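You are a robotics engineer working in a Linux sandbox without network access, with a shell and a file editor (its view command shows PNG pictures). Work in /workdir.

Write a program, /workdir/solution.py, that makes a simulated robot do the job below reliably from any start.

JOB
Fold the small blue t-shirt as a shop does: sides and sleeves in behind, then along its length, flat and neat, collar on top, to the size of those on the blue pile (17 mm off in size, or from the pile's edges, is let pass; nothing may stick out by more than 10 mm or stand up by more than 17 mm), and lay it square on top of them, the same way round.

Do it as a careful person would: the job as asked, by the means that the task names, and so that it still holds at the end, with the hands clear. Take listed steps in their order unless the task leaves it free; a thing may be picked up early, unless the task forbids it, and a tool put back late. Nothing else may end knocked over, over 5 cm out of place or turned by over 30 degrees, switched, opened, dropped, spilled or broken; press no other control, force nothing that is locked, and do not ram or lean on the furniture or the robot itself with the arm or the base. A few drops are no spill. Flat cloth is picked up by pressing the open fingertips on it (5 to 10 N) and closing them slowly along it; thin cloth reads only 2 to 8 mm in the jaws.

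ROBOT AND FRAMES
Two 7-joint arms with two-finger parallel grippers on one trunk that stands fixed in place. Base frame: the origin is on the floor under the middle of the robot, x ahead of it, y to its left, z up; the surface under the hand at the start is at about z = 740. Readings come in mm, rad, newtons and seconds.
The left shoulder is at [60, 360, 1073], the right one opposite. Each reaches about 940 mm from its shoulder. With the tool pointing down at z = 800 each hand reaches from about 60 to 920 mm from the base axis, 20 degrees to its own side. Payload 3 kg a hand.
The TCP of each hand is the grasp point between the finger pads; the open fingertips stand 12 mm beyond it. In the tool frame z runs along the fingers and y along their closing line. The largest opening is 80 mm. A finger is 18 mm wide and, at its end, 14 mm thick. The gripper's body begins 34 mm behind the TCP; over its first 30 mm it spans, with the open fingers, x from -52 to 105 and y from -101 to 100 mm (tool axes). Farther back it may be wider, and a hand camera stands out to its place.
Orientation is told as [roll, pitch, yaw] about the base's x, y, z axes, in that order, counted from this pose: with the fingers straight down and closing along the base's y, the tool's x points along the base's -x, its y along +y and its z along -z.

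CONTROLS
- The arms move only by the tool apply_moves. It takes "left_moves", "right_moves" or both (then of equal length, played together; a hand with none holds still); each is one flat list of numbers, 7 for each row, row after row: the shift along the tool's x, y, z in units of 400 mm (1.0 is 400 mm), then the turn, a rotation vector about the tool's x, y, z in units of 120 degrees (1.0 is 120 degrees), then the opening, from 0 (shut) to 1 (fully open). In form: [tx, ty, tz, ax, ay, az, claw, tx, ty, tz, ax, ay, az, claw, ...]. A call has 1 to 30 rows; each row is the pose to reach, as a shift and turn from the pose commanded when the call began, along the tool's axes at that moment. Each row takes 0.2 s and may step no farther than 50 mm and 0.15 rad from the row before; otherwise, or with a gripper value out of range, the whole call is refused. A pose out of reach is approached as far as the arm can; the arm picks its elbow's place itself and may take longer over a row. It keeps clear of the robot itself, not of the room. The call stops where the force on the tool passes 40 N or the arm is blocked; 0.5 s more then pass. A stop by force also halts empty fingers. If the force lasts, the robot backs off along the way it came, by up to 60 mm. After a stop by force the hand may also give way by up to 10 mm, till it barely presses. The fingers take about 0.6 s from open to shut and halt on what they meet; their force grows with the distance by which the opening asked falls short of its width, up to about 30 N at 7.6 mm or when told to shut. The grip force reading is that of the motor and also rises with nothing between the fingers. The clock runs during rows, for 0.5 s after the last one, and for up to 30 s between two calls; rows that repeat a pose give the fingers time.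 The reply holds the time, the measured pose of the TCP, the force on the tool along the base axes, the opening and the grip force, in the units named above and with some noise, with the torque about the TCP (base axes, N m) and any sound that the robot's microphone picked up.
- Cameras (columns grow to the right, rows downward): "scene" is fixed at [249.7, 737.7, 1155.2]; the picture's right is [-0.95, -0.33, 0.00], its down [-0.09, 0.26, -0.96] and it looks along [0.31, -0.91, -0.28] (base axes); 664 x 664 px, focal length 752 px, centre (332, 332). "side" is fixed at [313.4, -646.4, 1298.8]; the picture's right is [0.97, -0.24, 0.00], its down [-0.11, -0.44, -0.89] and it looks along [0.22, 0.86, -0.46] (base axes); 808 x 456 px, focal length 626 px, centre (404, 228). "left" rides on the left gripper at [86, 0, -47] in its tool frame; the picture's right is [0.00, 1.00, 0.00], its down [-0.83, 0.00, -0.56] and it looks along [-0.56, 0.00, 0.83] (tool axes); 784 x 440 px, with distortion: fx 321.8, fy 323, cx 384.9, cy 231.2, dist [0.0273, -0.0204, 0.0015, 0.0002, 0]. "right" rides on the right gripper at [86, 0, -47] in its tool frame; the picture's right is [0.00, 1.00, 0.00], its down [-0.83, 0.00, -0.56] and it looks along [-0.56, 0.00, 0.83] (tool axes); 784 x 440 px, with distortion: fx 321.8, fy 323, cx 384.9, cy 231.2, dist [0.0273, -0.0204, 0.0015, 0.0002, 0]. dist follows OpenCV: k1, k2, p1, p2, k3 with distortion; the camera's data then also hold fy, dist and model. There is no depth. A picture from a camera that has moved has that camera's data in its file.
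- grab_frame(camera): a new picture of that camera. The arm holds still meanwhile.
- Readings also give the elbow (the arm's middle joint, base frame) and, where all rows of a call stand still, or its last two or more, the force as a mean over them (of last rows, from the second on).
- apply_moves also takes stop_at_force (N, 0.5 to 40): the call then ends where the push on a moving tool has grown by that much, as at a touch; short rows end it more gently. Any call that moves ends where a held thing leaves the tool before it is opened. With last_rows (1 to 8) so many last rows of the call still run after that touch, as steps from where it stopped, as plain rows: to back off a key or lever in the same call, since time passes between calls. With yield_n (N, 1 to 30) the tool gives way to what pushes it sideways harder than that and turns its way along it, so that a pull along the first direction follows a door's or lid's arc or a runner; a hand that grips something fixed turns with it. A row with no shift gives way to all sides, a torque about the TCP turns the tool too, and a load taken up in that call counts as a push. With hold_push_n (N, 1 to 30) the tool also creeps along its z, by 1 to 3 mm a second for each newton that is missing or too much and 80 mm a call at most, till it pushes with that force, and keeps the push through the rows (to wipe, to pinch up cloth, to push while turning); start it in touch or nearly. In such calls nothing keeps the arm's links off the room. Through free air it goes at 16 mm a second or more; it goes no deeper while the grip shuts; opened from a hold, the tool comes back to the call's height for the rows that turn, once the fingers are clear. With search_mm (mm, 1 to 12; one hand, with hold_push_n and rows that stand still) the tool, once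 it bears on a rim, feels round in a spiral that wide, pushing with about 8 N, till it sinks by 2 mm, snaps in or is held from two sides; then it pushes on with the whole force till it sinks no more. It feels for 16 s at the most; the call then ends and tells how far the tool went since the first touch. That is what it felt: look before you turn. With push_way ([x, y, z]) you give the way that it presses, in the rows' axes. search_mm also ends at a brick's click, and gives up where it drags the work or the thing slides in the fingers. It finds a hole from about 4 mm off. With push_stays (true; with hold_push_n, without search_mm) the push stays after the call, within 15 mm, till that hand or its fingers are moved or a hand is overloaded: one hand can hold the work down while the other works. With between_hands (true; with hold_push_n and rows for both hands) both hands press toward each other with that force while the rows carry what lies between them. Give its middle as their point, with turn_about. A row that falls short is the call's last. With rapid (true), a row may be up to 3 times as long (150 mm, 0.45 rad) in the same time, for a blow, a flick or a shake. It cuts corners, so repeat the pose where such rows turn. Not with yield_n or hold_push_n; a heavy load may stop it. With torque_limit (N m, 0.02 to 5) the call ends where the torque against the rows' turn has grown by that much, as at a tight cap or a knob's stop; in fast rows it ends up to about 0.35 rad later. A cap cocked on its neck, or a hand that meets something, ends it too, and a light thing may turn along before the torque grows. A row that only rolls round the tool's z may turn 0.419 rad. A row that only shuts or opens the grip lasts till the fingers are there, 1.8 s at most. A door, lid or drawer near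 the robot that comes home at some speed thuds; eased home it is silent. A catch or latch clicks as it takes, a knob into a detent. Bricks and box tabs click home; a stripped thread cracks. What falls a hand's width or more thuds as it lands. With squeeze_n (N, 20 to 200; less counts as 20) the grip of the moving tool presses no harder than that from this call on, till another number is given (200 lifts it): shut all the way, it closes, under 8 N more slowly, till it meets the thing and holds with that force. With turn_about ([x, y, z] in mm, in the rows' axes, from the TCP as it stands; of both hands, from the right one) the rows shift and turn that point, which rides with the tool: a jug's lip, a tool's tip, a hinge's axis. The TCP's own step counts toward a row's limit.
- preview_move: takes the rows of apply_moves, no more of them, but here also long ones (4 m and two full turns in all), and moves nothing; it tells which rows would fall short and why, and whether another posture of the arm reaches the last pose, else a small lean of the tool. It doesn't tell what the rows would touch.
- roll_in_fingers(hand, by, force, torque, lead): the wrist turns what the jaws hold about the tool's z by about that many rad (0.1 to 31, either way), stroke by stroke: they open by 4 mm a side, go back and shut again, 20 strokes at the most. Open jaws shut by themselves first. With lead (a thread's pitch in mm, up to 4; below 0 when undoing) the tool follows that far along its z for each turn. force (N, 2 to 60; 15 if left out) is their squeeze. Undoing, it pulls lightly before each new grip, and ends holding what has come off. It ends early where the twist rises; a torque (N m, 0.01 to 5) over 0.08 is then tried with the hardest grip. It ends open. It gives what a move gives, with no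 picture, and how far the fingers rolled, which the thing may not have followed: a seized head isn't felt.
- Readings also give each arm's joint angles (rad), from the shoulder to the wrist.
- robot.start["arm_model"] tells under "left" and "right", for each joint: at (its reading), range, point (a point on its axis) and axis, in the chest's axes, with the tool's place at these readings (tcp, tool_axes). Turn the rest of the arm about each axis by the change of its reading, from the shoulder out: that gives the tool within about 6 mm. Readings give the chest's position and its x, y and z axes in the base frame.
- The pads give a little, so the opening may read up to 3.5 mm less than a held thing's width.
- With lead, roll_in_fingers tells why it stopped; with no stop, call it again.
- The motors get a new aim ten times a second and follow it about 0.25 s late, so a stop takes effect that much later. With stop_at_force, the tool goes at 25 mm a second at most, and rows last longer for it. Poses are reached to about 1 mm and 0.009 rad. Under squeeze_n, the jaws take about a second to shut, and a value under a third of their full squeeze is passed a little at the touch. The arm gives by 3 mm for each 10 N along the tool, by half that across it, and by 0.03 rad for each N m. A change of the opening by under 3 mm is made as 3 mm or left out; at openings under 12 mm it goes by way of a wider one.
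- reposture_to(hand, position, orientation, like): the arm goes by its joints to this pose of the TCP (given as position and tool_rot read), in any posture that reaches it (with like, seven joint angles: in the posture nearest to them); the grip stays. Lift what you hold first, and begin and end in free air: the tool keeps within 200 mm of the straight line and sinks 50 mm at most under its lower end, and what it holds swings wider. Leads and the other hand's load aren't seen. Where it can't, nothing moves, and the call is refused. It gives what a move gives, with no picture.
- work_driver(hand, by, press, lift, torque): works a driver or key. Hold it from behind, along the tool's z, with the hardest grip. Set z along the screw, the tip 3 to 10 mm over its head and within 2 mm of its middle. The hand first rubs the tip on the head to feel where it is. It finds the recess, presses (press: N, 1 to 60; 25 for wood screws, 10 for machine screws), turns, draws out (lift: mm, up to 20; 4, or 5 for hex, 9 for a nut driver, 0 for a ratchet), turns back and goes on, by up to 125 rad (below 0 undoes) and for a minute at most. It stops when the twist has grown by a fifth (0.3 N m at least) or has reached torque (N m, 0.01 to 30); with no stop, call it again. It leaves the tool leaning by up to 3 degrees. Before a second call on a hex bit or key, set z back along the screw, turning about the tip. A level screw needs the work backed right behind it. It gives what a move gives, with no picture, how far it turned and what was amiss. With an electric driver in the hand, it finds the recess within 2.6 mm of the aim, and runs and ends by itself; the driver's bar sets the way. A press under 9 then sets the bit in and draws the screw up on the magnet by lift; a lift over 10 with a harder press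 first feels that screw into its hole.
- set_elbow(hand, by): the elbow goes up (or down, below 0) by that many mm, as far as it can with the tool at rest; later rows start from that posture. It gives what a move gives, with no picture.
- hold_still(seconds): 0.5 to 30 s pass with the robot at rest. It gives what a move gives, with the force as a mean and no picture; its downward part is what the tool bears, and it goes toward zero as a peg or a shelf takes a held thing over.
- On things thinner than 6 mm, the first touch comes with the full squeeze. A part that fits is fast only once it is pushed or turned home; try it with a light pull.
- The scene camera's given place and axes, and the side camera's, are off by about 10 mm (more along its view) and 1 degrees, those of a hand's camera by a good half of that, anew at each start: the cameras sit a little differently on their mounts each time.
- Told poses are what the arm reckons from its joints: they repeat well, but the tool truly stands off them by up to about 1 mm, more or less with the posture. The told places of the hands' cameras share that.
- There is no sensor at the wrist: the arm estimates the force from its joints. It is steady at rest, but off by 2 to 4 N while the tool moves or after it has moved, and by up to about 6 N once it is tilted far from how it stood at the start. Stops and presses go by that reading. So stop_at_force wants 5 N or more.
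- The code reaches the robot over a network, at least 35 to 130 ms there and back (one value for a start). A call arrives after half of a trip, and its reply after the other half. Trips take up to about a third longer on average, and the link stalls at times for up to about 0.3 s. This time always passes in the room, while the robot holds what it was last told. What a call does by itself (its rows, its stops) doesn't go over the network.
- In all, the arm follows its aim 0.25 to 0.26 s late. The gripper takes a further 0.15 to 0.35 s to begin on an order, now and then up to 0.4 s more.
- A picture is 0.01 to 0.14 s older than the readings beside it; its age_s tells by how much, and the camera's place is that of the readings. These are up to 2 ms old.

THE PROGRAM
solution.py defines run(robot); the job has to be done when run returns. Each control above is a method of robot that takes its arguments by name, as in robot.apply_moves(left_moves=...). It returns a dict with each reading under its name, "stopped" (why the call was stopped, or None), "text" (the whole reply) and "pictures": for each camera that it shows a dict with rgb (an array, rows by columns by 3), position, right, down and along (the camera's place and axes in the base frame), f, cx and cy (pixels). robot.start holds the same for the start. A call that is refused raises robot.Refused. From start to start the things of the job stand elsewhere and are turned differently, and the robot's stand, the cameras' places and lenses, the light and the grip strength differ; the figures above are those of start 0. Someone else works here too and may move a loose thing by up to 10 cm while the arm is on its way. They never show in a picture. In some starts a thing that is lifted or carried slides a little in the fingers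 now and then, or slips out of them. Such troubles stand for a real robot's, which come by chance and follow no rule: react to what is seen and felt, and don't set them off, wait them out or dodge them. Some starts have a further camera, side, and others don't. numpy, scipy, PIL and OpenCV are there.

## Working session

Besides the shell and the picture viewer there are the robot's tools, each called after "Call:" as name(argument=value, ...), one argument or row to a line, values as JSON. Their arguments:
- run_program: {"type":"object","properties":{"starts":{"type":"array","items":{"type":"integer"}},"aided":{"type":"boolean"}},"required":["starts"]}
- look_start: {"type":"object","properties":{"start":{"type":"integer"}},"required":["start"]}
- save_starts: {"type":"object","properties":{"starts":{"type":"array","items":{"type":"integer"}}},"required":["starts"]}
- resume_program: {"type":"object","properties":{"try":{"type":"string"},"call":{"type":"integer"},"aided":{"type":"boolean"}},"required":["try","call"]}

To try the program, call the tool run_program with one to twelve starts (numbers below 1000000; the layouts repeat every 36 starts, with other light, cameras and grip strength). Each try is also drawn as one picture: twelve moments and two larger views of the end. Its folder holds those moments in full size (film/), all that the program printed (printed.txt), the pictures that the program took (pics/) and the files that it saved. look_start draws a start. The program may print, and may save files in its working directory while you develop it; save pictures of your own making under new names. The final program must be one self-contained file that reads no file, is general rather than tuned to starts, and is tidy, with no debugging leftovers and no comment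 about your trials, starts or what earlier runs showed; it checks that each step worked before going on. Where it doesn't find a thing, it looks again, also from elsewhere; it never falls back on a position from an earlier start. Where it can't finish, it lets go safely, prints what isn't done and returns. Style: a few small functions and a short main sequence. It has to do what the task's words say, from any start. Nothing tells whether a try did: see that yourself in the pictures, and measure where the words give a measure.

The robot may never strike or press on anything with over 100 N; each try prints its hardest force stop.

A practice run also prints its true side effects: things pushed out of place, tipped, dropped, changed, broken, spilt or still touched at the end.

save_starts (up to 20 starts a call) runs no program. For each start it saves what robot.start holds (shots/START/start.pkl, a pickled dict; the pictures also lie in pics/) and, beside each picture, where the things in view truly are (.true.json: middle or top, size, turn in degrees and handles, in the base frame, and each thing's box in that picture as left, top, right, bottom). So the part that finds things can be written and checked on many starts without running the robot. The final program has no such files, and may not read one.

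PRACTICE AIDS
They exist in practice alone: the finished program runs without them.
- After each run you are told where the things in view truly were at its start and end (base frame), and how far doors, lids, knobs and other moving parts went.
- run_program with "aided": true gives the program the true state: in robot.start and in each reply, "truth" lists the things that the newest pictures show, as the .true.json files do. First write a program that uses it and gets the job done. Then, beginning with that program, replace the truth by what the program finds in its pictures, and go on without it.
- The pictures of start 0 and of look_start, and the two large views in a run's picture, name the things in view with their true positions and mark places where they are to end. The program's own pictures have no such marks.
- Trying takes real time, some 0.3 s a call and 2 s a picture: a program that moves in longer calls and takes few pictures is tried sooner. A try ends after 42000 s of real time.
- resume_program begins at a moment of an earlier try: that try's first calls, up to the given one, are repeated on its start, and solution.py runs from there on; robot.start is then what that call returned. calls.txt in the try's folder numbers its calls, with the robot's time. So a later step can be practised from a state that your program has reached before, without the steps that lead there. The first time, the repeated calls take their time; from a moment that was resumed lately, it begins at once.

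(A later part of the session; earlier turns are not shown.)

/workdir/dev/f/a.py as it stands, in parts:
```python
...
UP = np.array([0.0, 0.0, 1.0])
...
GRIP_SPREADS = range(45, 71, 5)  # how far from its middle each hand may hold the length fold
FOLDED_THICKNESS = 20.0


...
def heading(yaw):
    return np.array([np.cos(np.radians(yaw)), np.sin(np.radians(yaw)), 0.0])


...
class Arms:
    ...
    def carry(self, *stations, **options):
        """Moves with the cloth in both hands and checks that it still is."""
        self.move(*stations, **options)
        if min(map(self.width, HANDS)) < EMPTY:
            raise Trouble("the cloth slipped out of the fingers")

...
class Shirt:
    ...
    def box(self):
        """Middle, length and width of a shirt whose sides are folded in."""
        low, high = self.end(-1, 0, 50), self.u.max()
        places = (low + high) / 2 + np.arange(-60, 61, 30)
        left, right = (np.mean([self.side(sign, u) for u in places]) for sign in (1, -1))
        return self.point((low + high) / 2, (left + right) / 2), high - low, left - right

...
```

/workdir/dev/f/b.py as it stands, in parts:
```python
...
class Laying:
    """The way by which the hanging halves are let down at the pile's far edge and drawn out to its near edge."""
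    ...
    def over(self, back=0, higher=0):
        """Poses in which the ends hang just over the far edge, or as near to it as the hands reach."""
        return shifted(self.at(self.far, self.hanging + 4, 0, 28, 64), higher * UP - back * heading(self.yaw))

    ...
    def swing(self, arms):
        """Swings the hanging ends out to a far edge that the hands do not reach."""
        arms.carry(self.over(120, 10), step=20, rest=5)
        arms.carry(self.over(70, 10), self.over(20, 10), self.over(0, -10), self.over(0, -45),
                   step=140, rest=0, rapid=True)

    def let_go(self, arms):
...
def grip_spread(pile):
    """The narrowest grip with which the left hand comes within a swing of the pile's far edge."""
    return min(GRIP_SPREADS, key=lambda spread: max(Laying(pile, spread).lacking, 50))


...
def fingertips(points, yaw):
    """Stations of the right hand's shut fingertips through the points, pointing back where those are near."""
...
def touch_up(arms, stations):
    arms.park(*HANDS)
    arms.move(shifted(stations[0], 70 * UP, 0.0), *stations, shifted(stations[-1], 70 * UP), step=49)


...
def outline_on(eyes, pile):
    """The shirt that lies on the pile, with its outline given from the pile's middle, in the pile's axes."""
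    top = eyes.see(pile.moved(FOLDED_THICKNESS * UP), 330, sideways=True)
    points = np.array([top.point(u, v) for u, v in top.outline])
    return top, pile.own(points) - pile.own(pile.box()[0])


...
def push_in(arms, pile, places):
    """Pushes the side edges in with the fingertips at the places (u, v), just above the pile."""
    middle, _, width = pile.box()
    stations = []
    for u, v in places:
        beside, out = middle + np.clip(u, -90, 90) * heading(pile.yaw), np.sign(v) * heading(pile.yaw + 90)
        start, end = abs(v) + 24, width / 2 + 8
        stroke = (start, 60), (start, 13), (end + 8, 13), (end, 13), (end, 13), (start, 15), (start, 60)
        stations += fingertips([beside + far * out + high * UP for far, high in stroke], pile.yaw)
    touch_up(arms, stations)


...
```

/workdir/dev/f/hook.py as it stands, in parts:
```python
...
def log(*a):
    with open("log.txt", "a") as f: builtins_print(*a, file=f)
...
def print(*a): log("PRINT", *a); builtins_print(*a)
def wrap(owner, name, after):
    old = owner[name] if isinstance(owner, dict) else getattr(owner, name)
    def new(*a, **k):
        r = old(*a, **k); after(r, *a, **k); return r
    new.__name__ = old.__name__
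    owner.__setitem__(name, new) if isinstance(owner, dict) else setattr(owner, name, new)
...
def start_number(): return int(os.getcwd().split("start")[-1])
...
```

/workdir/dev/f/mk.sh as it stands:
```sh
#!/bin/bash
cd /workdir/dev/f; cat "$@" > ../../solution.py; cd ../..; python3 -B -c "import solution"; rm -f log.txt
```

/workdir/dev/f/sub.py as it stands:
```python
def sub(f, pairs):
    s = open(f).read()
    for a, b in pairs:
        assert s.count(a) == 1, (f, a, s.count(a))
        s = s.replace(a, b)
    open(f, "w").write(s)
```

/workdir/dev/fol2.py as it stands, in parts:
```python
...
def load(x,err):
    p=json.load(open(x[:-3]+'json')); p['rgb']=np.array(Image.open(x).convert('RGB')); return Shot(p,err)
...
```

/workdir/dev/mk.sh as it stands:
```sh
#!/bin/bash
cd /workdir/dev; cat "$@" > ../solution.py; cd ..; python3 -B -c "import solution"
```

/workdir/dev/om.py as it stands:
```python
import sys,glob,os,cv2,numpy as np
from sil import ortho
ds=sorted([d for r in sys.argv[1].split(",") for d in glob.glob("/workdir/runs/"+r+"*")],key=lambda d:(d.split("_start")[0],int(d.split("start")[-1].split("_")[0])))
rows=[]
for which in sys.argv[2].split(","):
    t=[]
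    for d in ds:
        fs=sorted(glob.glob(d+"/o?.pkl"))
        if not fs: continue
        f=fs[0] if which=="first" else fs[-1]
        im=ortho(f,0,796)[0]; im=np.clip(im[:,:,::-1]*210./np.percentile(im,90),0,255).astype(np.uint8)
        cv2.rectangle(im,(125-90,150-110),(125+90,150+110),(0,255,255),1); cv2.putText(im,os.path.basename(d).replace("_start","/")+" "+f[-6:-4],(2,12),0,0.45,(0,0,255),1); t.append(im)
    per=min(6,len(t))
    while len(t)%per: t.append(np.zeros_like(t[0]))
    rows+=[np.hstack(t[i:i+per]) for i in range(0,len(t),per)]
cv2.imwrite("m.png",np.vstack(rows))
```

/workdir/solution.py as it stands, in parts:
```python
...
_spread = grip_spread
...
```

View /workdir/dev/m.png

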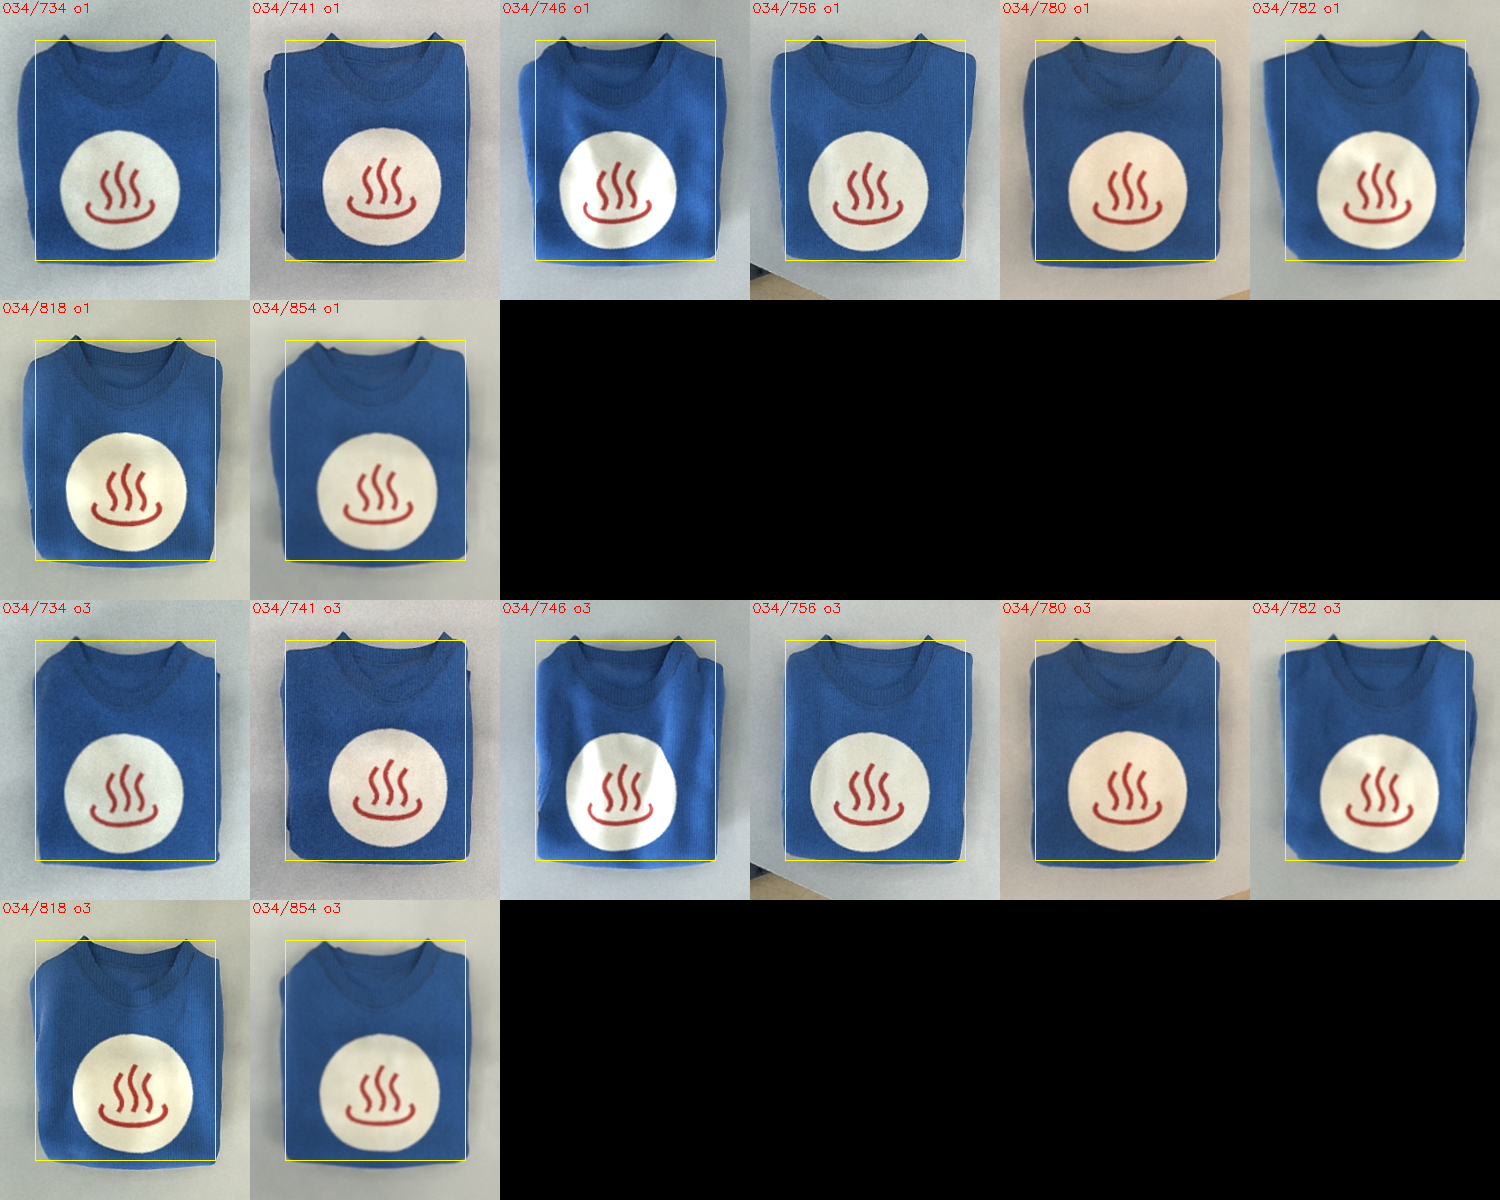

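```bash
cd /workdir/dev; python3 hm.py 033_start821,033_start798,033_start749,034_start734,034_start756,034_start818 h2 3; grep -hE "PUSHED|OUTLINE" ../runs/033_start821/log.txt ../runs/033_start798/log.txt; for d in ../runs/027* ../runs/033* ../runs/034*; do echo -n "$(grep -oE 'top [0-9]+' $d/log.txt | cut -c5- | tr '\n' '/') "; done
```

```text
OUTLINE #125 L 94 91 90 90 87 R 87 96 100 101 97 near -115 far 115 max 94 101
PUSHED #128 [[-26, -100], [10, -101], [41, -100], [76, -97]]
OUTLINE #131 L 94 91 90 89 86 R 87 92 93 90 92 near -115 far 116 max 94 93
OUTLINE #134 L 94 91 90 90 87 R 86 92 92 90 92 near -115 far 116 max 94 93
OUTLINE #125 L 95 90 88 88 87 R 91 93 97 100 102 near -113 far 120 max 95 102
PUSHED #128 [[-3, -97], [28, -100], [58, -101], [88, -102]]
OUTLINE #131 L 95 90 88 88 87 R 92 92 95 96 95 near -114 far 120 max 95 96
OUTLINE #134 L 95 90 88 88 87 R 91 92 95 96 95 near -114 far 120 max 95 96
31/31/ 33/33/33/ 30/30/30/ 28/28/28/ 29/33/33/ 30/33/32/ 29/29/ 28/28/28/ 30/31/31/  29/30/30/ 33/33/ 36/36/36/ 30/31/31/ 32/32/32/ 27/27/ 29/33/33/  27/36/36/   28/37/37/ 28/31/31/ 26/31/32/ 26/31/35/ 27/31/31/ 29/37/36/ 27/34/34/ 27/33/33/ 
```

View /workdir/dev/m.png

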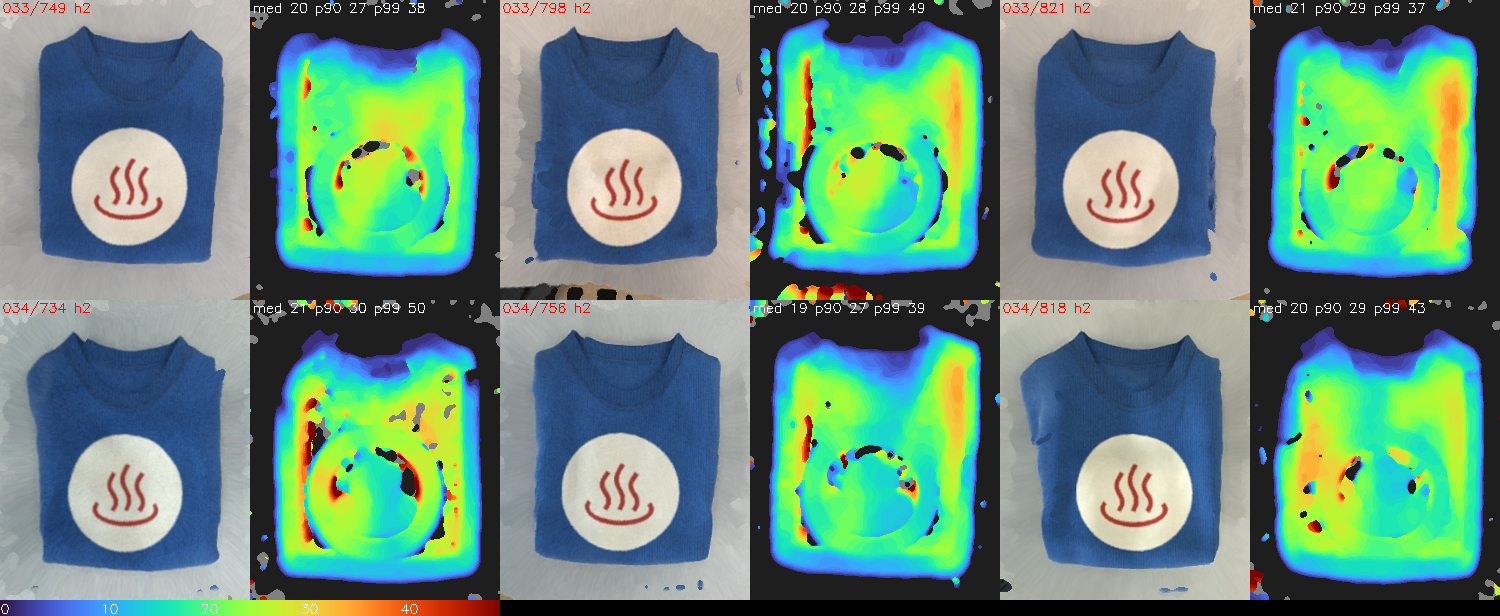

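```bash
cd /workdir/dev/f; python3 -B - <<'E'
from sub import sub
sub("b.py", [("max(Laying(pile, spread).lacking, 50))", "max(Laying(pile, spread).lacking, 65))")])
E
python3 - <<'E'
import json; d = json.load(open('/workdir/shots/0/pics/000_scene.true.json')); d = d if isinstance(d, list) else d.get("things", d)
print([list(t.keys()) for t in d][:1])
E
cat > t_far.py <<'E'


SW = {
 "A": (120, [(70, 10), (20, 10), (0, -10), (0, -45)]),
 "B": (120, [(60, 10), (0, 10), (0, -10), (0, -45)]),
 "B2": (120, [(60, 10), (0, 10), (0, -45)]),
 "C": (130, [(0, 10), (0, 0), (0, -45)]),
 "E": (130, [(0, 10), (0, -45)]),
 "F": (0, [(60, 10), (120, 10), (60, 10), (0, 10), (0, -10), (0, -45)]),
 "F2": (0, [(60, 10), (120, 10), (60, 10), (0, 10), (0, -45)]),
 "F3": (0, [(60, 10), (120, 10), (60, 10), (0, 10), (0, 10), (0, -45)]),
 "G": (120, [(60, 10), (0, 10), (60, 10), (120, 10), (60, 10), (0, 10), (0, -45)]),
 "H": (0, [(60, 10), (120, 10), (120, 10), (60, 10), (0, 10), (0, -45)]),
 "I": (0, [(60, 10), (120, 10), (70, 10), (20, 10), (0, -10), (0, -45)]),
 "J": (0, [(60, 10), (120, 10), (60, 5), (0, -15), (0, -50)]),
}
def ends(tag, arms, l, t0):
    dt = arms.state["t"] - t0; truth = arms.robot.grab_frame(camera="right").get("truth"); ST["n"] += 1
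    for t in truth or []:
        if t["name"].startswith("small"): log("SWING", tag, "%.1fs" % dt, *[(np.array([heading(l.yaw), heading(l.yaw + 90), UP]) @ (np.array(p) - l.edge)).round().astype(int).tolist() for p in t["own_corners"][:2] + [v for k, v in t.items() if k not in ("centre", "size") and isinstance(v, list) and np.shape(v) == (3,)]])
_lay = Laying.lay; _spread = grip_spread
TRIAL = (746, 734)
def grip_spread(pile): return 45 if start_number() in TRIAL else _spread(pile)
def lay(self, arms):
    if start_number() in TRIAL:
        log("SWING far", self.far)
        for tag, (back, way) in SW.items():
            try:
                arms.carry(self.over(back, 10), step=20, rest=8); t0 = arms.state["t"]
                arms.carry(*[self.over(*w) for w in way], step=140, rest=0, rapid=True)
                ends(tag, arms, self, t0)
            except Trouble as t: log("SWING", tag, t)
            arms.carry(self.over(0, 20), step=15, rest=4)
    _lay(self, arms)
Laying.lay = lay
PLACES = []
wrap(G, "push_in", lambda r, a, p, b: PLACES.extend(b))
def lightly(r, eyes, pile):
    middle, _, width = pile.box()
    for h in (32, 26) if PLACES else ():
        stations = []
        for u, v in PLACES[:5]:
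            point = middle + np.clip(u, -85, 85) * heading(pile.yaw) + np.sign(v) * (width / 2 - 12) * heading(pile.yaw + 90) + h * UP
            stations += fingertips([point + height * UP for height in (30, 0, 0, 30)], pile.yaw)
        touch_up(eyes.arms, stations); log("LIGHT", h); outline_on(eyes, pile)
wrap(G, "neaten", lightly)
E
./mk.sh a.py b.py hook.py t_far.py
```

```text
[['name', 'centre', 'corners', 'top_z', 'own_corners', 'lies_open', 'neck', 'box']]
```

Call:
run_program(
  starts=[746,734,782,818,821,798,773,762],
  aided=true,
)

```text
start 746: the program ran to its end; ended at 378 s after 205 calls; force stops 0; side effects: none; picture: runs/035_start746/film.png
truly, at the start (base frame, mm): small blue t-shirt middle [569.0, -108.0, 742.0], its own corners (two of the hem, then the upper outer ends) [[319.0, 29.0, 742.0], [360.0, -302.0, 742.0], [714.0, -344.0, 743.0], [652.0, 156.0, 743.0]], the middle of its top edge [770.0, -83.0, 742.0], 100% lying open; folded blue t-shirt middle [493.0, -517.0, 771.0], turned -81.0 degrees; folded blue t-shirt middle [504.0, -506.0, 750.0], turned -83.0 degrees; price card middle [732.0, -520.0, 769.0], turned -90.0 degrees; card holder middle [734.0, -520.0, 760.0], turned -90.0 degrees
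truly, at the end (base frame, mm): small blue t-shirt middle [463.0, -520.0, 796.0], its own corners (two of the hem, then the upper outer ends) [[556.0, -479.0, 785.0], [511.0, -543.0, 783.0], [525.0, -495.0, 794.0], [490.0, -522.0, 788.0]], the middle of its top edge [553.0, -503.0, 783.0], 26% lying open; folded blue t-shirt middle [494.0, -522.0, 771.0], turned -82.0 degrees; price card middle [732.0, -520.0, 769.0], turned -90.0 degrees; folded blue t-shirt middle [505.0, -510.0, 750.0], turned -84.0 degrees; card holder middle [734.0, -520.0, 760.0], turned -90.0 degrees
Not done: the shirt does not lie neatly folded on the pile, as the shirt does not lie square on the pile (an edge is 20 mm off).

start 734: the program ran to its end; ended at 377 s after 204 calls; force stops 0; side effects: none; picture: runs/035_start734/film.png
truly, at the start (base frame, mm): small blue t-shirt middle [577.0, -82.0, 742.0], its own corners (two of the hem, then the upper outer ends) [[338.0, 72.0, 742.0], [354.0, -260.0, 742.0], [704.0, -329.0, 743.0], [679.0, 175.0, 743.0]], the middle of its top edge [780.0, -72.0, 742.0], 100% lying open; folded blue t-shirt middle [497.0, -461.0, 771.0], turned -107.0 degrees; folded blue t-shirt middle [507.0, -460.0, 750.0], turned -109.0 degrees; price card middle [732.0, -470.0, 769.0], turned -90.0 degrees; card holder middle [734.0, -470.0, 760.0], turned -90.0 degrees
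truly, at the end (base frame, mm): small blue t-shirt middle [483.0, -459.0, 795.0], its own corners (two of the hem, then the upper outer ends) [[562.0, -476.0, 783.0], [551.0, -505.0, 789.0], [549.0, -449.0, 803.0], [508.0, -471.0, 795.0]], the middle of its top edge [593.0, -487.0, 783.0], 28% lying open; folded blue t-shirt middle [497.0, -461.0, 771.0], turned -106.0 degrees; price card middle [732.0, -470.0, 769.0], turned -90.0 degrees; folded blue t-shirt middle [507.0, -460.0, 750.0], turned -109.0 degrees; card holder middle [734.0, -470.0, 760.0], turned -90.0 degrees
Done: the shirt lies folded on the pile.

start 782: the program ran to its end; ended at 328 s after 164 calls; force stops 0; side effects: none; picture: runs/035_start782/film.png
truly, at the start (base frame, mm): small blue t-shirt middle [569.0, -108.0, 742.0], its own corners (two of the hem, then the upper outer ends) [[319.0, 29.0, 742.0], [360.0, -302.0, 742.0], [714.0, -344.0, 743.0], [652.0, 156.0, 743.0]], the middle of its top edge [770.0, -83.0, 742.0], 100% lying open; folded blue t-shirt middle [493.0, -517.0, 771.0], turned -81.0 degrees; folded blue t-shirt middle [504.0, -506.0, 750.0], turned -83.0 degrees; price card middle [732.0, -520.0, 769.0], turned -90.0 degrees; card holder middle [734.0, -520.0, 760.0], turned -90.0 degrees
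truly, at the end (base frame, mm): small blue t-shirt middle [477.0, -516.0, 794.0], its own corners (two of the hem, then the upper outer ends) [[560.0, -468.0, 787.0], [584.0, -576.0, 787.0], [536.0, -492.0, 788.0], [512.0, -520.0, 787.0]], the middle of its top edge [583.0, -483.0, 784.0], 29% lying open; folded blue t-shirt middle [493.0, -517.0, 771.0], turned -81.0 degrees; price card middle [732.0, -520.0, 769.0], turned -90.0 degrees; folded blue t-shirt middle [504.0, -506.0, 750.0], turned -83.0 degrees; card holder middle [734.0, -520.0, 760.0], turned -90.0 degrees
Not done: the shirt does not lie neatly folded on the pile, as the shirt does not lie square on the pile (an edge is 17 mm off).

start 818: the program ran to its end; ended at 308 s after 159 calls; force stops 0; side effects: none; picture: runs/035_start818/film.png
truly, at the start (base frame, mm): small blue t-shirt middle [569.0, -108.0, 742.0], its own corners (two of the hem, then the upper outer ends) [[319.0, 29.0, 742.0], [360.0, -302.0, 742.0], [714.0, -345.0, 743.0], [652.0, 156.0, 743.0]], the middle of its top edge [770.0, -84.0, 742.0], 100% lying open; folded blue t-shirt middle [493.0, -517.0, 771.0], turned -81.0 degrees; folded blue t-shirt middle [504.0, -506.0, 750.0], turned -83.0 degrees; price card middle [732.0, -520.0, 769.0], turned -90.0 degrees; card holder middle [734.0, -520.0, 760.0], turned -90.0 degrees
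truly, at the end (base frame, mm): small blue t-shirt middle [483.0, -518.0, 793.0], its own corners (two of the hem, then the upper outer ends) [[572.0, -485.0, 784.0], [583.0, -536.0, 785.0], [521.0, -465.0, 797.0], [518.0, -509.0, 787.0]], the middle of its top edge [592.0, -502.0, 783.0], 28% lying open; folded blue t-shirt middle [493.0, -517.0, 771.0], turned -81.0 degrees; price card middle [732.0, -520.0, 769.0], turned -90.0 degrees; folded blue t-shirt middle [504.0, -506.0, 750.0], turned -83.0 degrees; card holder middle [734.0, -520.0, 760.0], turned -90.0 degrees
Done: the shirt lies folded on the pile.

start 821: the program ran to its end; ended at 300 s after 155 calls; force stops 0; side effects: none; picture: runs/035_start821/film.png
truly, at the start (base frame, mm): small blue t-shirt middle [611.0, 142.0, 742.0], its own corners (two of the hem, then the upper outer ends) [[350.0, 257.0, 742.0], [419.0, -68.0, 742.0], [775.0, -81.0, 743.0], [671.0, 413.0, 742.0]], the middle of its top edge [810.0, 184.0, 742.0], 100% lying open; folded blue t-shirt middle [467.0, -272.0, 771.0], turned -112.0 degrees; folded blue t-shirt middle [477.0, -268.0, 750.0], turned -114.0 degrees; price card middle [732.0, -320.0, 769.0], turned -90.0 degrees; card holder middle [734.0, -320.0, 760.0], turned -90.0 degrees
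truly, at the end (base frame, mm): small blue t-shirt middle [458.0, -265.0, 793.0], its own corners (two of the hem, then the upper outer ends) [[560.0, -275.0, 786.0], [532.0, -352.0, 789.0], [513.0, -238.0, 798.0], [482.0, -309.0, 793.0]], the middle of its top edge [569.0, -302.0, 783.0], 29% lying open; price card middle [732.0, -320.0, 769.0], turned -90.0 degrees; card holder middle [734.0, -320.0, 760.0], turned -90.0 degrees; folded blue t-shirt middle [467.0, -272.0, 771.0], turned -112.0 degrees; folded blue t-shirt middle [477.0, -268.0, 750.0], turned -114.0 degrees
Done: the shirt lies folded on the pile.

start 798: the program ran to its end; ended at 264 s after 140 calls; force stops 0; side effects: none; picture: runs/035_start798/film.png
truly, at the start (base frame, mm): small blue t-shirt middle [515.0, -31.0, 742.0], its own corners (two of the hem, then the upper outer ends) [[276.0, 125.0, 742.0], [291.0, -207.0, 742.0], [641.0, -277.0, 743.0], [618.0, 227.0, 743.0]], the middle of its top edge [718.0, -21.0, 742.0], 100% lying open; price card middle [682.0, -420.0, 769.0], turned -90.0 degrees; card holder middle [684.0, -420.0, 760.0], turned -90.0 degrees; folded blue t-shirt middle [386.0, -425.0, 771.0], turned -87.0 degrees; folded blue t-shirt middle [397.0, -419.0, 750.0], turned -89.0 degrees
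truly, at the end (base frame, mm): small blue t-shirt middle [376.0, -426.0, 794.0], its own corners (two of the hem, then the upper outer ends) [[471.0, -391.0, 786.0], [482.0, -458.0, 786.0], [403.0, -364.0, 797.0], [418.0, -419.0, 795.0]], the middle of its top edge [489.0, -413.0, 783.0], 27% lying open; price card middle [682.0, -420.0, 769.0], turned -90.0 degrees; card holder middle [684.0, -420.0, 760.0], turned -90.0 degrees; folded blue t-shirt middle [386.0, -425.0, 771.0], turned -87.0 degrees; folded blue t-shirt middle [397.0, -419.0, 750.0], turned -89.0 degrees
Done: the shirt lies folded on the pile.

start 773: the program ran to its end; ended at 274 s after 141 calls; force stops 0; side effects: none; picture: runs/035_start773/film.png
truly, at the start (base frame, mm): small blue t-shirt middle [537.0, 48.0, 742.0], its own corners (two of the hem, then the upper outer ends) [[275.0, 160.0, 742.0], [347.0, -165.0, 742.0], [703.0, -174.0, 743.0], [595.0, 319.0, 743.0]], the middle of its top edge [735.0, 91.0, 742.0], 100% lying open; price card middle [682.0, -420.0, 769.0], turned -90.0 degrees; card holder middle [684.0, -420.0, 760.0], turned -90.0 degrees; folded blue t-shirt middle [424.0, -377.0, 771.0], turned -68.0 degrees; folded blue t-shirt middle [432.0, -370.0, 750.0], turned -71.0 degrees
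truly, at the end (base frame, mm): small blue t-shirt middle [412.0, -382.0, 793.0], its own corners (two of the hem, then the upper outer ends) [[496.0, -322.0, 789.0], [508.0, -385.0, 792.0], [427.0, -313.0, 795.0], [451.0, -382.0, 791.0]], the middle of its top edge [516.0, -338.0, 783.0], 27% lying open; price card middle [682.0, -420.0, 769.0], turned -90.0 degrees; card holder middle [684.0, -420.0, 760.0], turned -90.0 degrees; folded blue t-shirt middle [424.0, -377.0, 771.0], turned -68.0 degrees; folded blue t-shirt middle [432.0, -370.0, 750.0], turned -71.0 degrees
Done: the shirt lies folded on the pile.

start 762: the program ran to its end; ended at 252 s after 140 calls; force stops 0; side effects: none; picture: runs/035_start762/film.png
truly, at the start (base frame, mm): small blue t-shirt middle [515.0, -31.0, 742.0], its own corners (two of the hem, then the upper outer ends) [[276.0, 125.0, 742.0], [291.0, -207.0, 742.0], [641.0, -277.0, 743.0], [618.0, 227.0, 743.0]], the middle of its top edge [718.0, -21.0, 742.0], 100% lying open; folded blue t-shirt middle [386.0, -425.0, 771.0], turned -87.0 degrees; price card middle [682.0, -420.0, 769.0], turned -90.0 degrees; folded blue t-shirt middle [397.0, -419.0, 750.0], turned -89.0 degrees; card holder middle [684.0, -420.0, 760.0], turned -90.0 degrees
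truly, at the end (base frame, mm): small blue t-shirt middle [374.0, -424.0, 793.0], its own corners (two of the hem, then the upper outer ends) [[463.0, -396.0, 790.0], [455.0, -431.0, 795.0], [409.0, -366.0, 795.0], [420.0, -463.0, 791.0]], the middle of its top edge [487.0, -423.0, 783.0], 28% lying open; price card middle [682.0, -420.0, 769.0], turned -90.0 degrees; card holder middle [684.0, -420.0, 760.0], turned -90.0 degrees; folded blue t-shirt middle [386.0, -425.0, 771.0], turned -87.0 degrees; folded blue t-shirt middle [397.0, -419.0, 750.0], turned -89.0 degrees
Done: the shirt lies folded on the pile.
```

```bash
cd /workdir/runs; grep -h SWING 035_start746/log.txt 035_start734/log.txt | sed 's/SWING //'; for s in 746 734 782 818 821 798 773 762; do echo "$s $(grep -oE 'far=[0-9]+' 035_start$s/log.txt) $(awk '/^OUTLINE/{printf "[%s %s n%s f%s", $(NF-1), $NF, $(NF-5), $(NF-3)} /^ONPILE/{printf " t%d] ", $(NF-2)} /^LIGHT/{printf "L%s", $2} /^PUSHED/{printf "P"}' 035_start$s/log.txt)"; done; grep -h NOTE 035*/log.txt | cut -c1-150 | head; cd ../dev; python3 om.py 035 first,last
```

```text
far 141.12714908091127
A 1.4s [171, 31, 3] [120, -5, 3] [153, 12, 5]
B 1.4s [168, 28, 5] [106, -11, 3] [148, 14, 5]
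B2 1.3s [192, 33, 4] [161, -12, 3] [174, 11, 3]
C 1.4s [164, 31, 5] [102, -15, 3] [141, 22, 7]
E 1.5s [191, 31, 5] [156, -18, 3] [170, 12, 3]
F 1.9s [147, 28, 6] [92, -11, 4] [147, 15, 3]
F2 1.6s [175, 35, 5] [133, -15, 3] [154, 20, 3]
F3 1.9s [146, 31, 6] [80, -17, 5] [144, 17, 4]
G 2.0s [160, 34, 6] [111, -14, 3] [139, 20, 3]
H 1.9s [182, 33, 5] [142, -27, 3] [165, 12, 3]
I 1.8s [161, 30, 5] [100, -26, 3] [139, 25, 8]
J 1.6s [200, 34, 7] [164, -25, 3] [184, 18, 3]
far 170.74813599165438
A 1.4s [171, 11, 0] [177, -21, 0] [186, 16, 1]
B 1.6s [150, 13, 0] [159, -18, 0] [178, 19, 2]
B2 1.4s [162, 18, 0] [166, -17, 0] [184, 20, 1]
C 2.0s [176, 7, 0] [176, -21, 0] [193, 17, 1]
E 1.8s [178, 16, 0] [190, -20, 2] [200, 19, 1]
F 2.3s [142, 12, 0] [145, -18, 0] [176, 19, 3]
F2 2.0s [171, 11, 0] [170, -20, 2] [191, 19, 1]
F3 2.2s [141, 19, 0] [140, -18, 0] [185, 19, 3]
G 2.5s [165, 14, 0] [169, -17, 2] [186, 19, 1]
H 2.3s [145, 20, 0] [158, -16, 0] [180, 18, 2]
I 2.2s [171, 8, 0] [174, -23, 2] [189, 17, 2]
J 2.0s [159, 12, 0] [163, -24, 1] [179, 20, 0]
746 far=141 [101 92 n-130 f104 t36] P[95 97 n-132 f104 t36] L32[94 97 n-132 f104 t36] L26[95 97 n-132 f104 t36] [95 97 n-132 f104 t36] 
734 far=171 [93 99 n-120 f113 t33] P[92 96 n-120 f113 t36] L32[92 96 n-120 f113 t34] L26[91 97 n-120 f112 t33] [92 97 n-120 f112 t33] 
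782 far=179 [113 112 n-123 f110 t31] P[105 104 n-124 f110 t38] PL32[101 106 n-124 f110 t36] L26[101 108 n-124 f110 t34] [101 108 n-124 f110 t34] 
818 far=179 [99 97 n-118 f115 t28] P[94 97 n-117 f114 t28] PL32[96 96 n-117 f115 t28] L26[96 96 n-118 f115 t28] [96 97 n-118 f115 t28] 
821 far=236 [99 96 n-116 f116 t27] P[95 97 n-116 f117 t30] L32[96 96 n-115 f116 t27] L26[98 96 n-115 f116 t27] [98 96 n-116 f116 t27] 
798 far=235 [91 92 n-113 f117 t28] [91 93 n-113 f117 t28] 
773 far=235 [92 97 n-116 f111 t28] [92 97 n-116 f111 t28] 
762 far=236 [97 94 n-118 f115 t27] [97 95 n-118 f116 t27] 
```

View /workdir/dev/m.png

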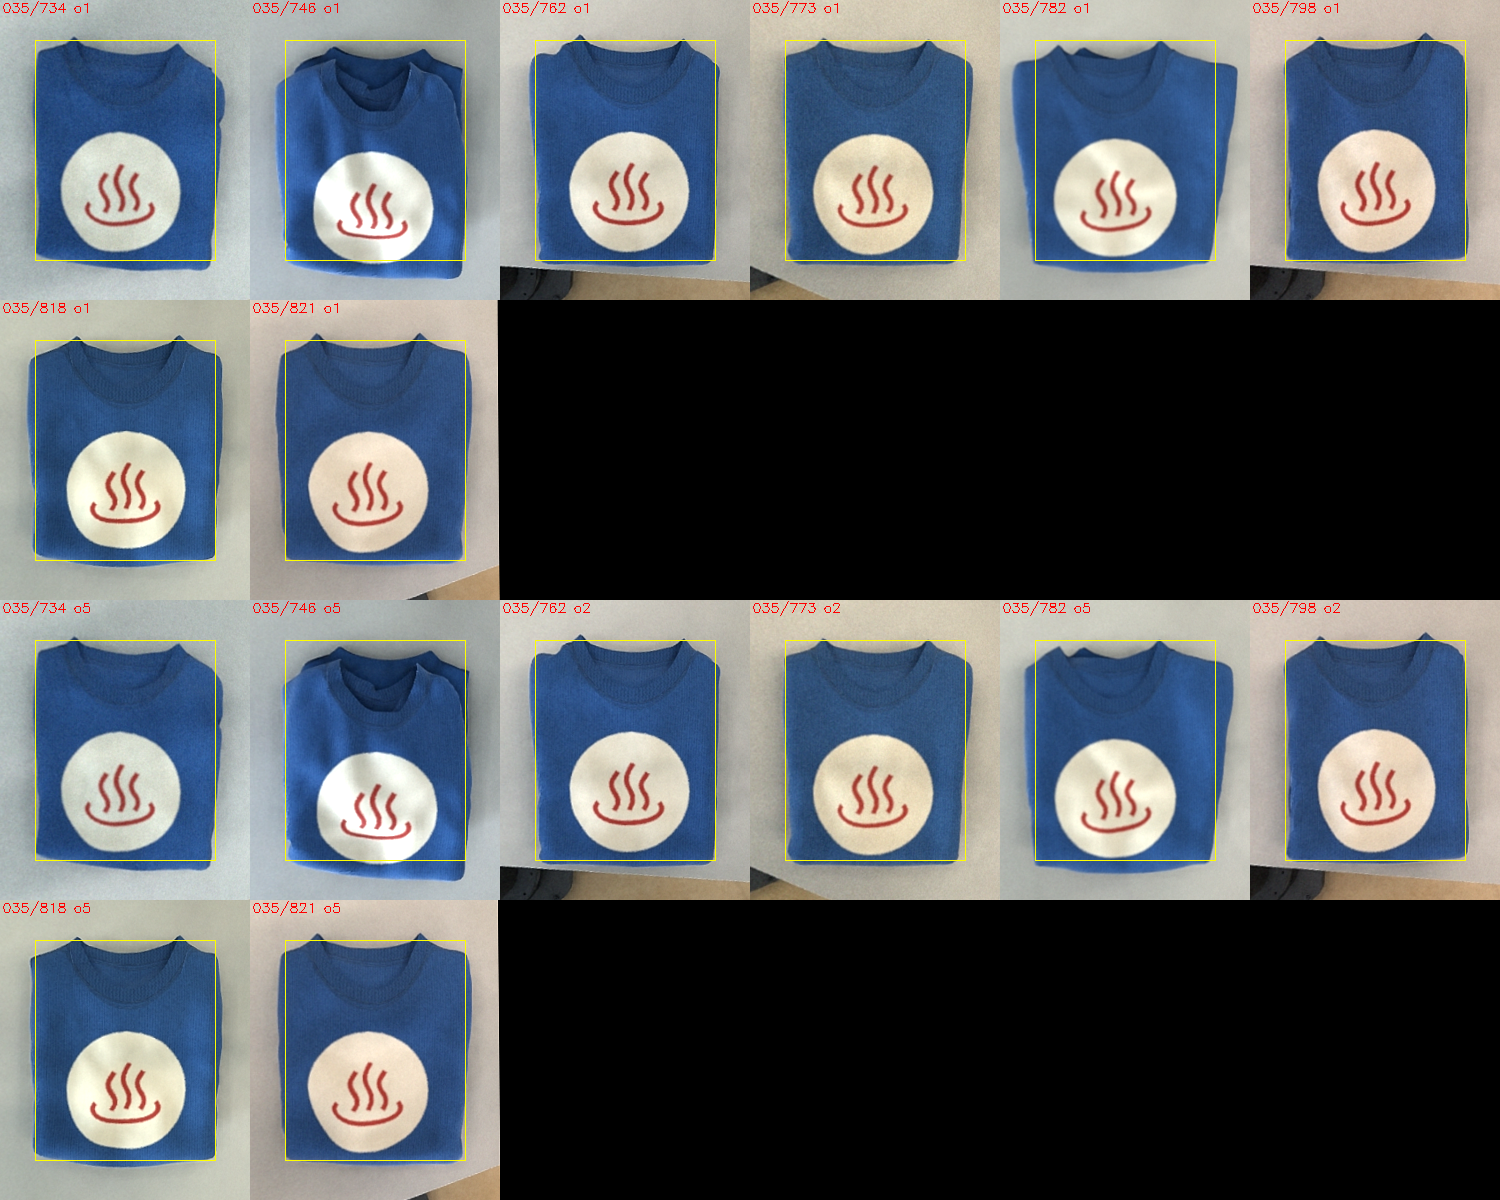

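```bash
cd /workdir/dev/f; python3 -B - <<'E'
import re
s = open("t_far.py").read()
a, b = s.index("SW = {"), s.index("def ends(")
s = s[:a] + '''SW = {
 "K": (120, [(60, 5), (0, -15), (10, -50)]),
 "L": (120, [(60, 0), (10, -45)]),
 "M": (130, [(10, -15), (10, -50)]),
 "N": (130, [(10, -45)]),
 "O": (0, [(60, 10), (120, 10), (60, 5), (5, -15), (12, -50)]),
 "P": (0, [(60, 10), (120, 10), (60, 0), (10, -45)]),
 "Q": (0, [(70, 10), (140, 10), (70, 0), (10, -30), (12, -55)]),
 "R": (150, [(80, 5), (15, -15), (20, -50)]),
 "S": (20, [(80, 10), (150, 10), (80, 0), (20, -45)]),
 "T": (150, [(80, 0), (20, -45), (20, -65)]),
 "U": (150, [(50, -5), (10, -45)]),
 "V": (20, [(80, 10), (150, 10), (50, -5), (10, -45)]),
 "W": (150, [(100, 0), (30, -20), (5, -45)]),
}
''' + s[b:s.index("PLACES = []")]
s = s.replace("TRIAL = (746, 734)", "TRIAL = (746, 734, 780, 782)").replace("    _lay(self, arms)\n", "        os._exit(0) if 0 else sys.exit()\n    _lay(self, arms)\n")
s = s.replace("        os._exit(0) if 0 else sys.exit()\n", "        raise Stop\n") + '''class Stop(Exception): pass
_run2 = run
def run(robot):
    try: _run2(robot)
    except Stop: pass
'''
open("t_far.py", "w").write(s)
E
./mk.sh a.py b.py hook.py t_far.py
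```

```text
(no output)
```

Call:
run_program(
  starts=[746,734,780],
  aided=true,
)

```text
start 746: the program ran to its end; ended at 277 s after 163 calls; force stops 0; side effects: kid tee is still touched; picture: runs/036_start746/film.png
truly, at the start (base frame, mm): small blue t-shirt middle [569.0, -108.0, 742.0], its own corners (two of the hem, then the upper outer ends) [[319.0, 29.0, 742.0], [360.0, -302.0, 742.0], [714.0, -344.0, 743.0], [652.0, 156.0, 743.0]], the middle of its top edge [770.0, -83.0, 742.0], 100% lying open; folded blue t-shirt middle [493.0, -517.0, 771.0], turned -81.0 degrees; folded blue t-shirt middle [504.0, -506.0, 750.0], turned -83.0 degrees; price card middle [732.0, -520.0, 769.0], turned -90.0 degrees; card holder middle [734.0, -520.0, 760.0], turned -90.0 degrees
truly, at the end (base frame, mm): small blue t-shirt middle [534.0, -509.0, 948.0], its own corners (two of the hem, then the upper outer ends) [[507.0, -499.0, 836.0], [552.0, -523.0, 842.0], [520.0, -495.0, 893.0], [506.0, -522.0, 894.0]], the middle of its top edge [541.0, -493.0, 849.0], 10% lying open; folded blue t-shirt middle [493.0, -517.0, 771.0], turned -81.0 degrees; folded blue t-shirt middle [504.0, -506.0, 750.0], turned -83.0 degrees; price card middle [732.0, -520.0, 769.0], turned -90.0 degrees; card holder middle [734.0, -520.0, 760.0], turned -90.0 degrees

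start 734: the program ran to its end; ended at 284 s after 163 calls; force stops 0; side effects: kid tee is still touched; picture: runs/036_start734/film.png
truly, at the start (base frame, mm): small blue t-shirt middle [577.0, -82.0, 742.0], its own corners (two of the hem, then the upper outer ends) [[338.0, 72.0, 742.0], [354.0, -260.0, 742.0], [704.0, -329.0, 743.0], [679.0, 175.0, 743.0]], the middle of its top edge [780.0, -72.0, 742.0], 100% lying open; folded blue t-shirt middle [497.0, -461.0, 771.0], turned -107.0 degrees; folded blue t-shirt middle [507.0, -460.0, 750.0], turned -109.0 degrees; price card middle [732.0, -470.0, 769.0], turned -90.0 degrees; card holder middle [734.0, -470.0, 760.0], turned -90.0 degrees
truly, at the end (base frame, mm): small blue t-shirt middle [565.0, -475.0, 946.0], its own corners (two of the hem, then the upper outer ends) [[577.0, -451.0, 829.0], [513.0, -487.0, 846.0], [561.0, -471.0, 888.0], [543.0, -464.0, 890.0]], the middle of its top edge [589.0, -473.0, 842.0], 10% lying open; folded blue t-shirt middle [497.0, -461.0, 771.0], turned -107.0 degrees; folded blue t-shirt middle [507.0, -460.0, 750.0], turned -109.0 degrees; price card middle [732.0, -470.0, 769.0], turned -90.0 degrees; card holder middle [734.0, -470.0, 760.0], turned -90.0 degrees

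start 780: the program ran to its end; ended at 282 s after 163 calls; force stops 0; side effects: kid tee is still touched; picture: runs/036_start780/film.png
truly, at the start (base frame, mm): small blue t-shirt middle [533.0, -102.0, 742.0], its own corners (two of the hem, then the upper outer ends) [[279.0, 28.0, 742.0], [329.0, -301.0, 742.0], [684.0, -334.0, 742.0], [609.0, 165.0, 743.0]], the middle of its top edge [734.0, -71.0, 742.0], 100% lying open; folded blue t-shirt middle [437.0, -493.0, 771.0], turned -108.0 degrees; folded blue t-shirt middle [446.0, -491.0, 750.0], turned -110.0 degrees; price card middle [682.0, -520.0, 769.0], turned -90.0 degrees; card holder middle [684.0, -520.0, 760.0], turned -90.0 degrees
truly, at the end (base frame, mm): small blue t-shirt middle [509.0, -510.0, 944.0], its own corners (two of the hem, then the upper outer ends) [[526.0, -477.0, 820.0], [486.0, -529.0, 831.0], [522.0, -501.0, 892.0], [490.0, -498.0, 878.0]], the middle of its top edge [541.0, -510.0, 846.0], 10% lying open; folded blue t-shirt middle [437.0, -493.0, 771.0], turned -108.0 degrees; folded blue t-shirt middle [446.0, -491.0, 750.0], turned -110.0 degrees; price card middle [682.0, -520.0, 769.0], turned -90.0 degrees; card holder middle [684.0, -520.0, 760.0], turned -90.0 degrees
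```

```bash
cd /workdir/runs; for s in 746 734 780; do grep -h SWING 036_start$s/log.txt | sed 's/SWING //; s/, [-0-9]*, [-0-9]*\]//g; s/\[//g' | cut -c1-24 > /tmp/s$s; done; paste /tmp/s746 /tmp/s734 /tmp/s780; grep -h NOTE 036*/log.txt | cut -c1-150 | head -5
```

```text
far 139.15364337236235	far 167.00012479051625	far 174.63053744177202
K 1.5s 157 190 173	K 1.6s 188 123 187	K 1.6s 201 167 190
L 1.0s 114 171 149	L 1.2s 162 129 182	L 1.3s 167 149 187
M 1.4s 155 188 172	M 1.6s 169 127 185	M 1.6s 180 162 190
N 1.3s 105 157 139	N 1.6s 128 112 160	N 2.1s 126 119 168
O 1.9s 145 163 159	O 2.0s 201 147 203	O 1.9s 226 192 211
P 1.4s 129 172 152	P 1.9s 179 142 198	P 1.9s 165 157 205
Q 1.8s 162 184 181	Q 2.1s 229 166 219	Q 2.3s 227 207 224
R 1.4s 152 175 167	R 1.4s 204 143 200	R 1.4s 221 188 205
S 1.5s 117 164 137	S 1.7s 168 134 191	S 1.7s 147 161 204
T 1.3s 87 133 155	T 1.4s 149 136 174	T 1.4s 141 152 200
U 1.0s 133 171 156	U 1.9s 196 143 202	U 1.9s 171 190 216
V 1.9s 136 160 154	V 2.4s 225 139 213	V 1.8s 226 211 228
W 1.4s 139 184 167	W 2.1s 182 143 192	W 1.4s 161 169 211
```

```bash
cd /workdir/dev/f; python3 -B - <<'E'
from sub import sub
sub("b.py", [
("max(Laying(pile, spread).lacking, 65))", "max(Laying(pile, spread).lacking, 85))"),
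('''        """Swings the hanging ends out to a far edge that the hands do not reach."""
        arms.carry(self.over(120, 10), step=20, rest=5)
        arms.carry(self.over(70, 10), self.over(20, 10), self.over(0, -10), self.over(0, -45),
                   step=140, rest=0, rapid=True)
''', '''        """Swings the hanging ends back and then out to a far edge that the hands do not reach."""
        spare = max(55 - self.lacking, 0)
        arms.carry(self.over(spare, 10), rest=5)
        arms.carry(*[self.over(spare + back, higher) for back, higher in SWING], step=140, rest=0, rapid=True)
'''),
('''    """Pushes the side edges in with the fingertips at the places (u, v), just above the pile."""
    middle, _, width = pile.box()
    stations = []
''', '''    """Pushes the side edges in at the places (u, v), just above the pile, and pats down the ridge that this raises."""
    middle, _, width = pile.box()
    pushes, pats = [], []
'''),
('''        stations += fingertips([beside + far * out + high * UP for far, high in stroke], pile.yaw)
    touch_up(arms, stations)
''', '''        pushes += fingertips([beside + far * out + high * UP for far, high in stroke], pile.yaw)
        pats += fingertips([beside + (width / 2 - 12) * out + high * UP for high in (60, 30, 30, 60)], pile.yaw)
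    touch_up(arms, pushes + pats)
'''),
])
sub("a.py", [("FOLDED_THICKNESS = 20.0\n", "SWING = [(70, 10), (140, 10), (70, 0), (10, -30), (12, -55)]  # back and up, in time with the hanging cloth\nFOLDED_THICKNESS = 20.0\n")])
E
cat > t_far.py <<'E'


_spread = grip_spread
def grip_spread(pile):
    s = {746: 45, 782: 45, 890: 55, 926: 55}.get(start_number(), _spread(pile))
    log("PRINT spread", s, "lacking", Laying(pile, s).lacking); return s
E
cat > ../brief.sh <<'E'
#!/bin/bash
# one line a start: outline and top after each look
for d in $(ls -d /workdir/runs/$1*); do s=${d##*start}; echo "$s($((s%36))) $(grep -oE 'far=[0-9]+|spread [0-9]+' $d/log.txt | tr '\n' ' ')$(awk '/^OUTLINE/{printf "[%s %s n%s f%s", $(NF-1), $NF, $(NF-5), $(NF-3)} /^ONPILE/{printf " t%d] ", $(NF-2)} /^PUSHED/{printf "P"}' $d/log.txt)"; grep -E "^NOTE|MOVED|^PRINT" $d/log.txt | grep -vE "Done:|spread [0-9]" | cut -c1-170; done
E
chmod +x ../brief.sh; awk 'length > 120 {print FILENAME": "FNR": "length}' a.py b.py; ./mk.sh a.py b.py hook.py t_far.py
```

```text
(no output)
```

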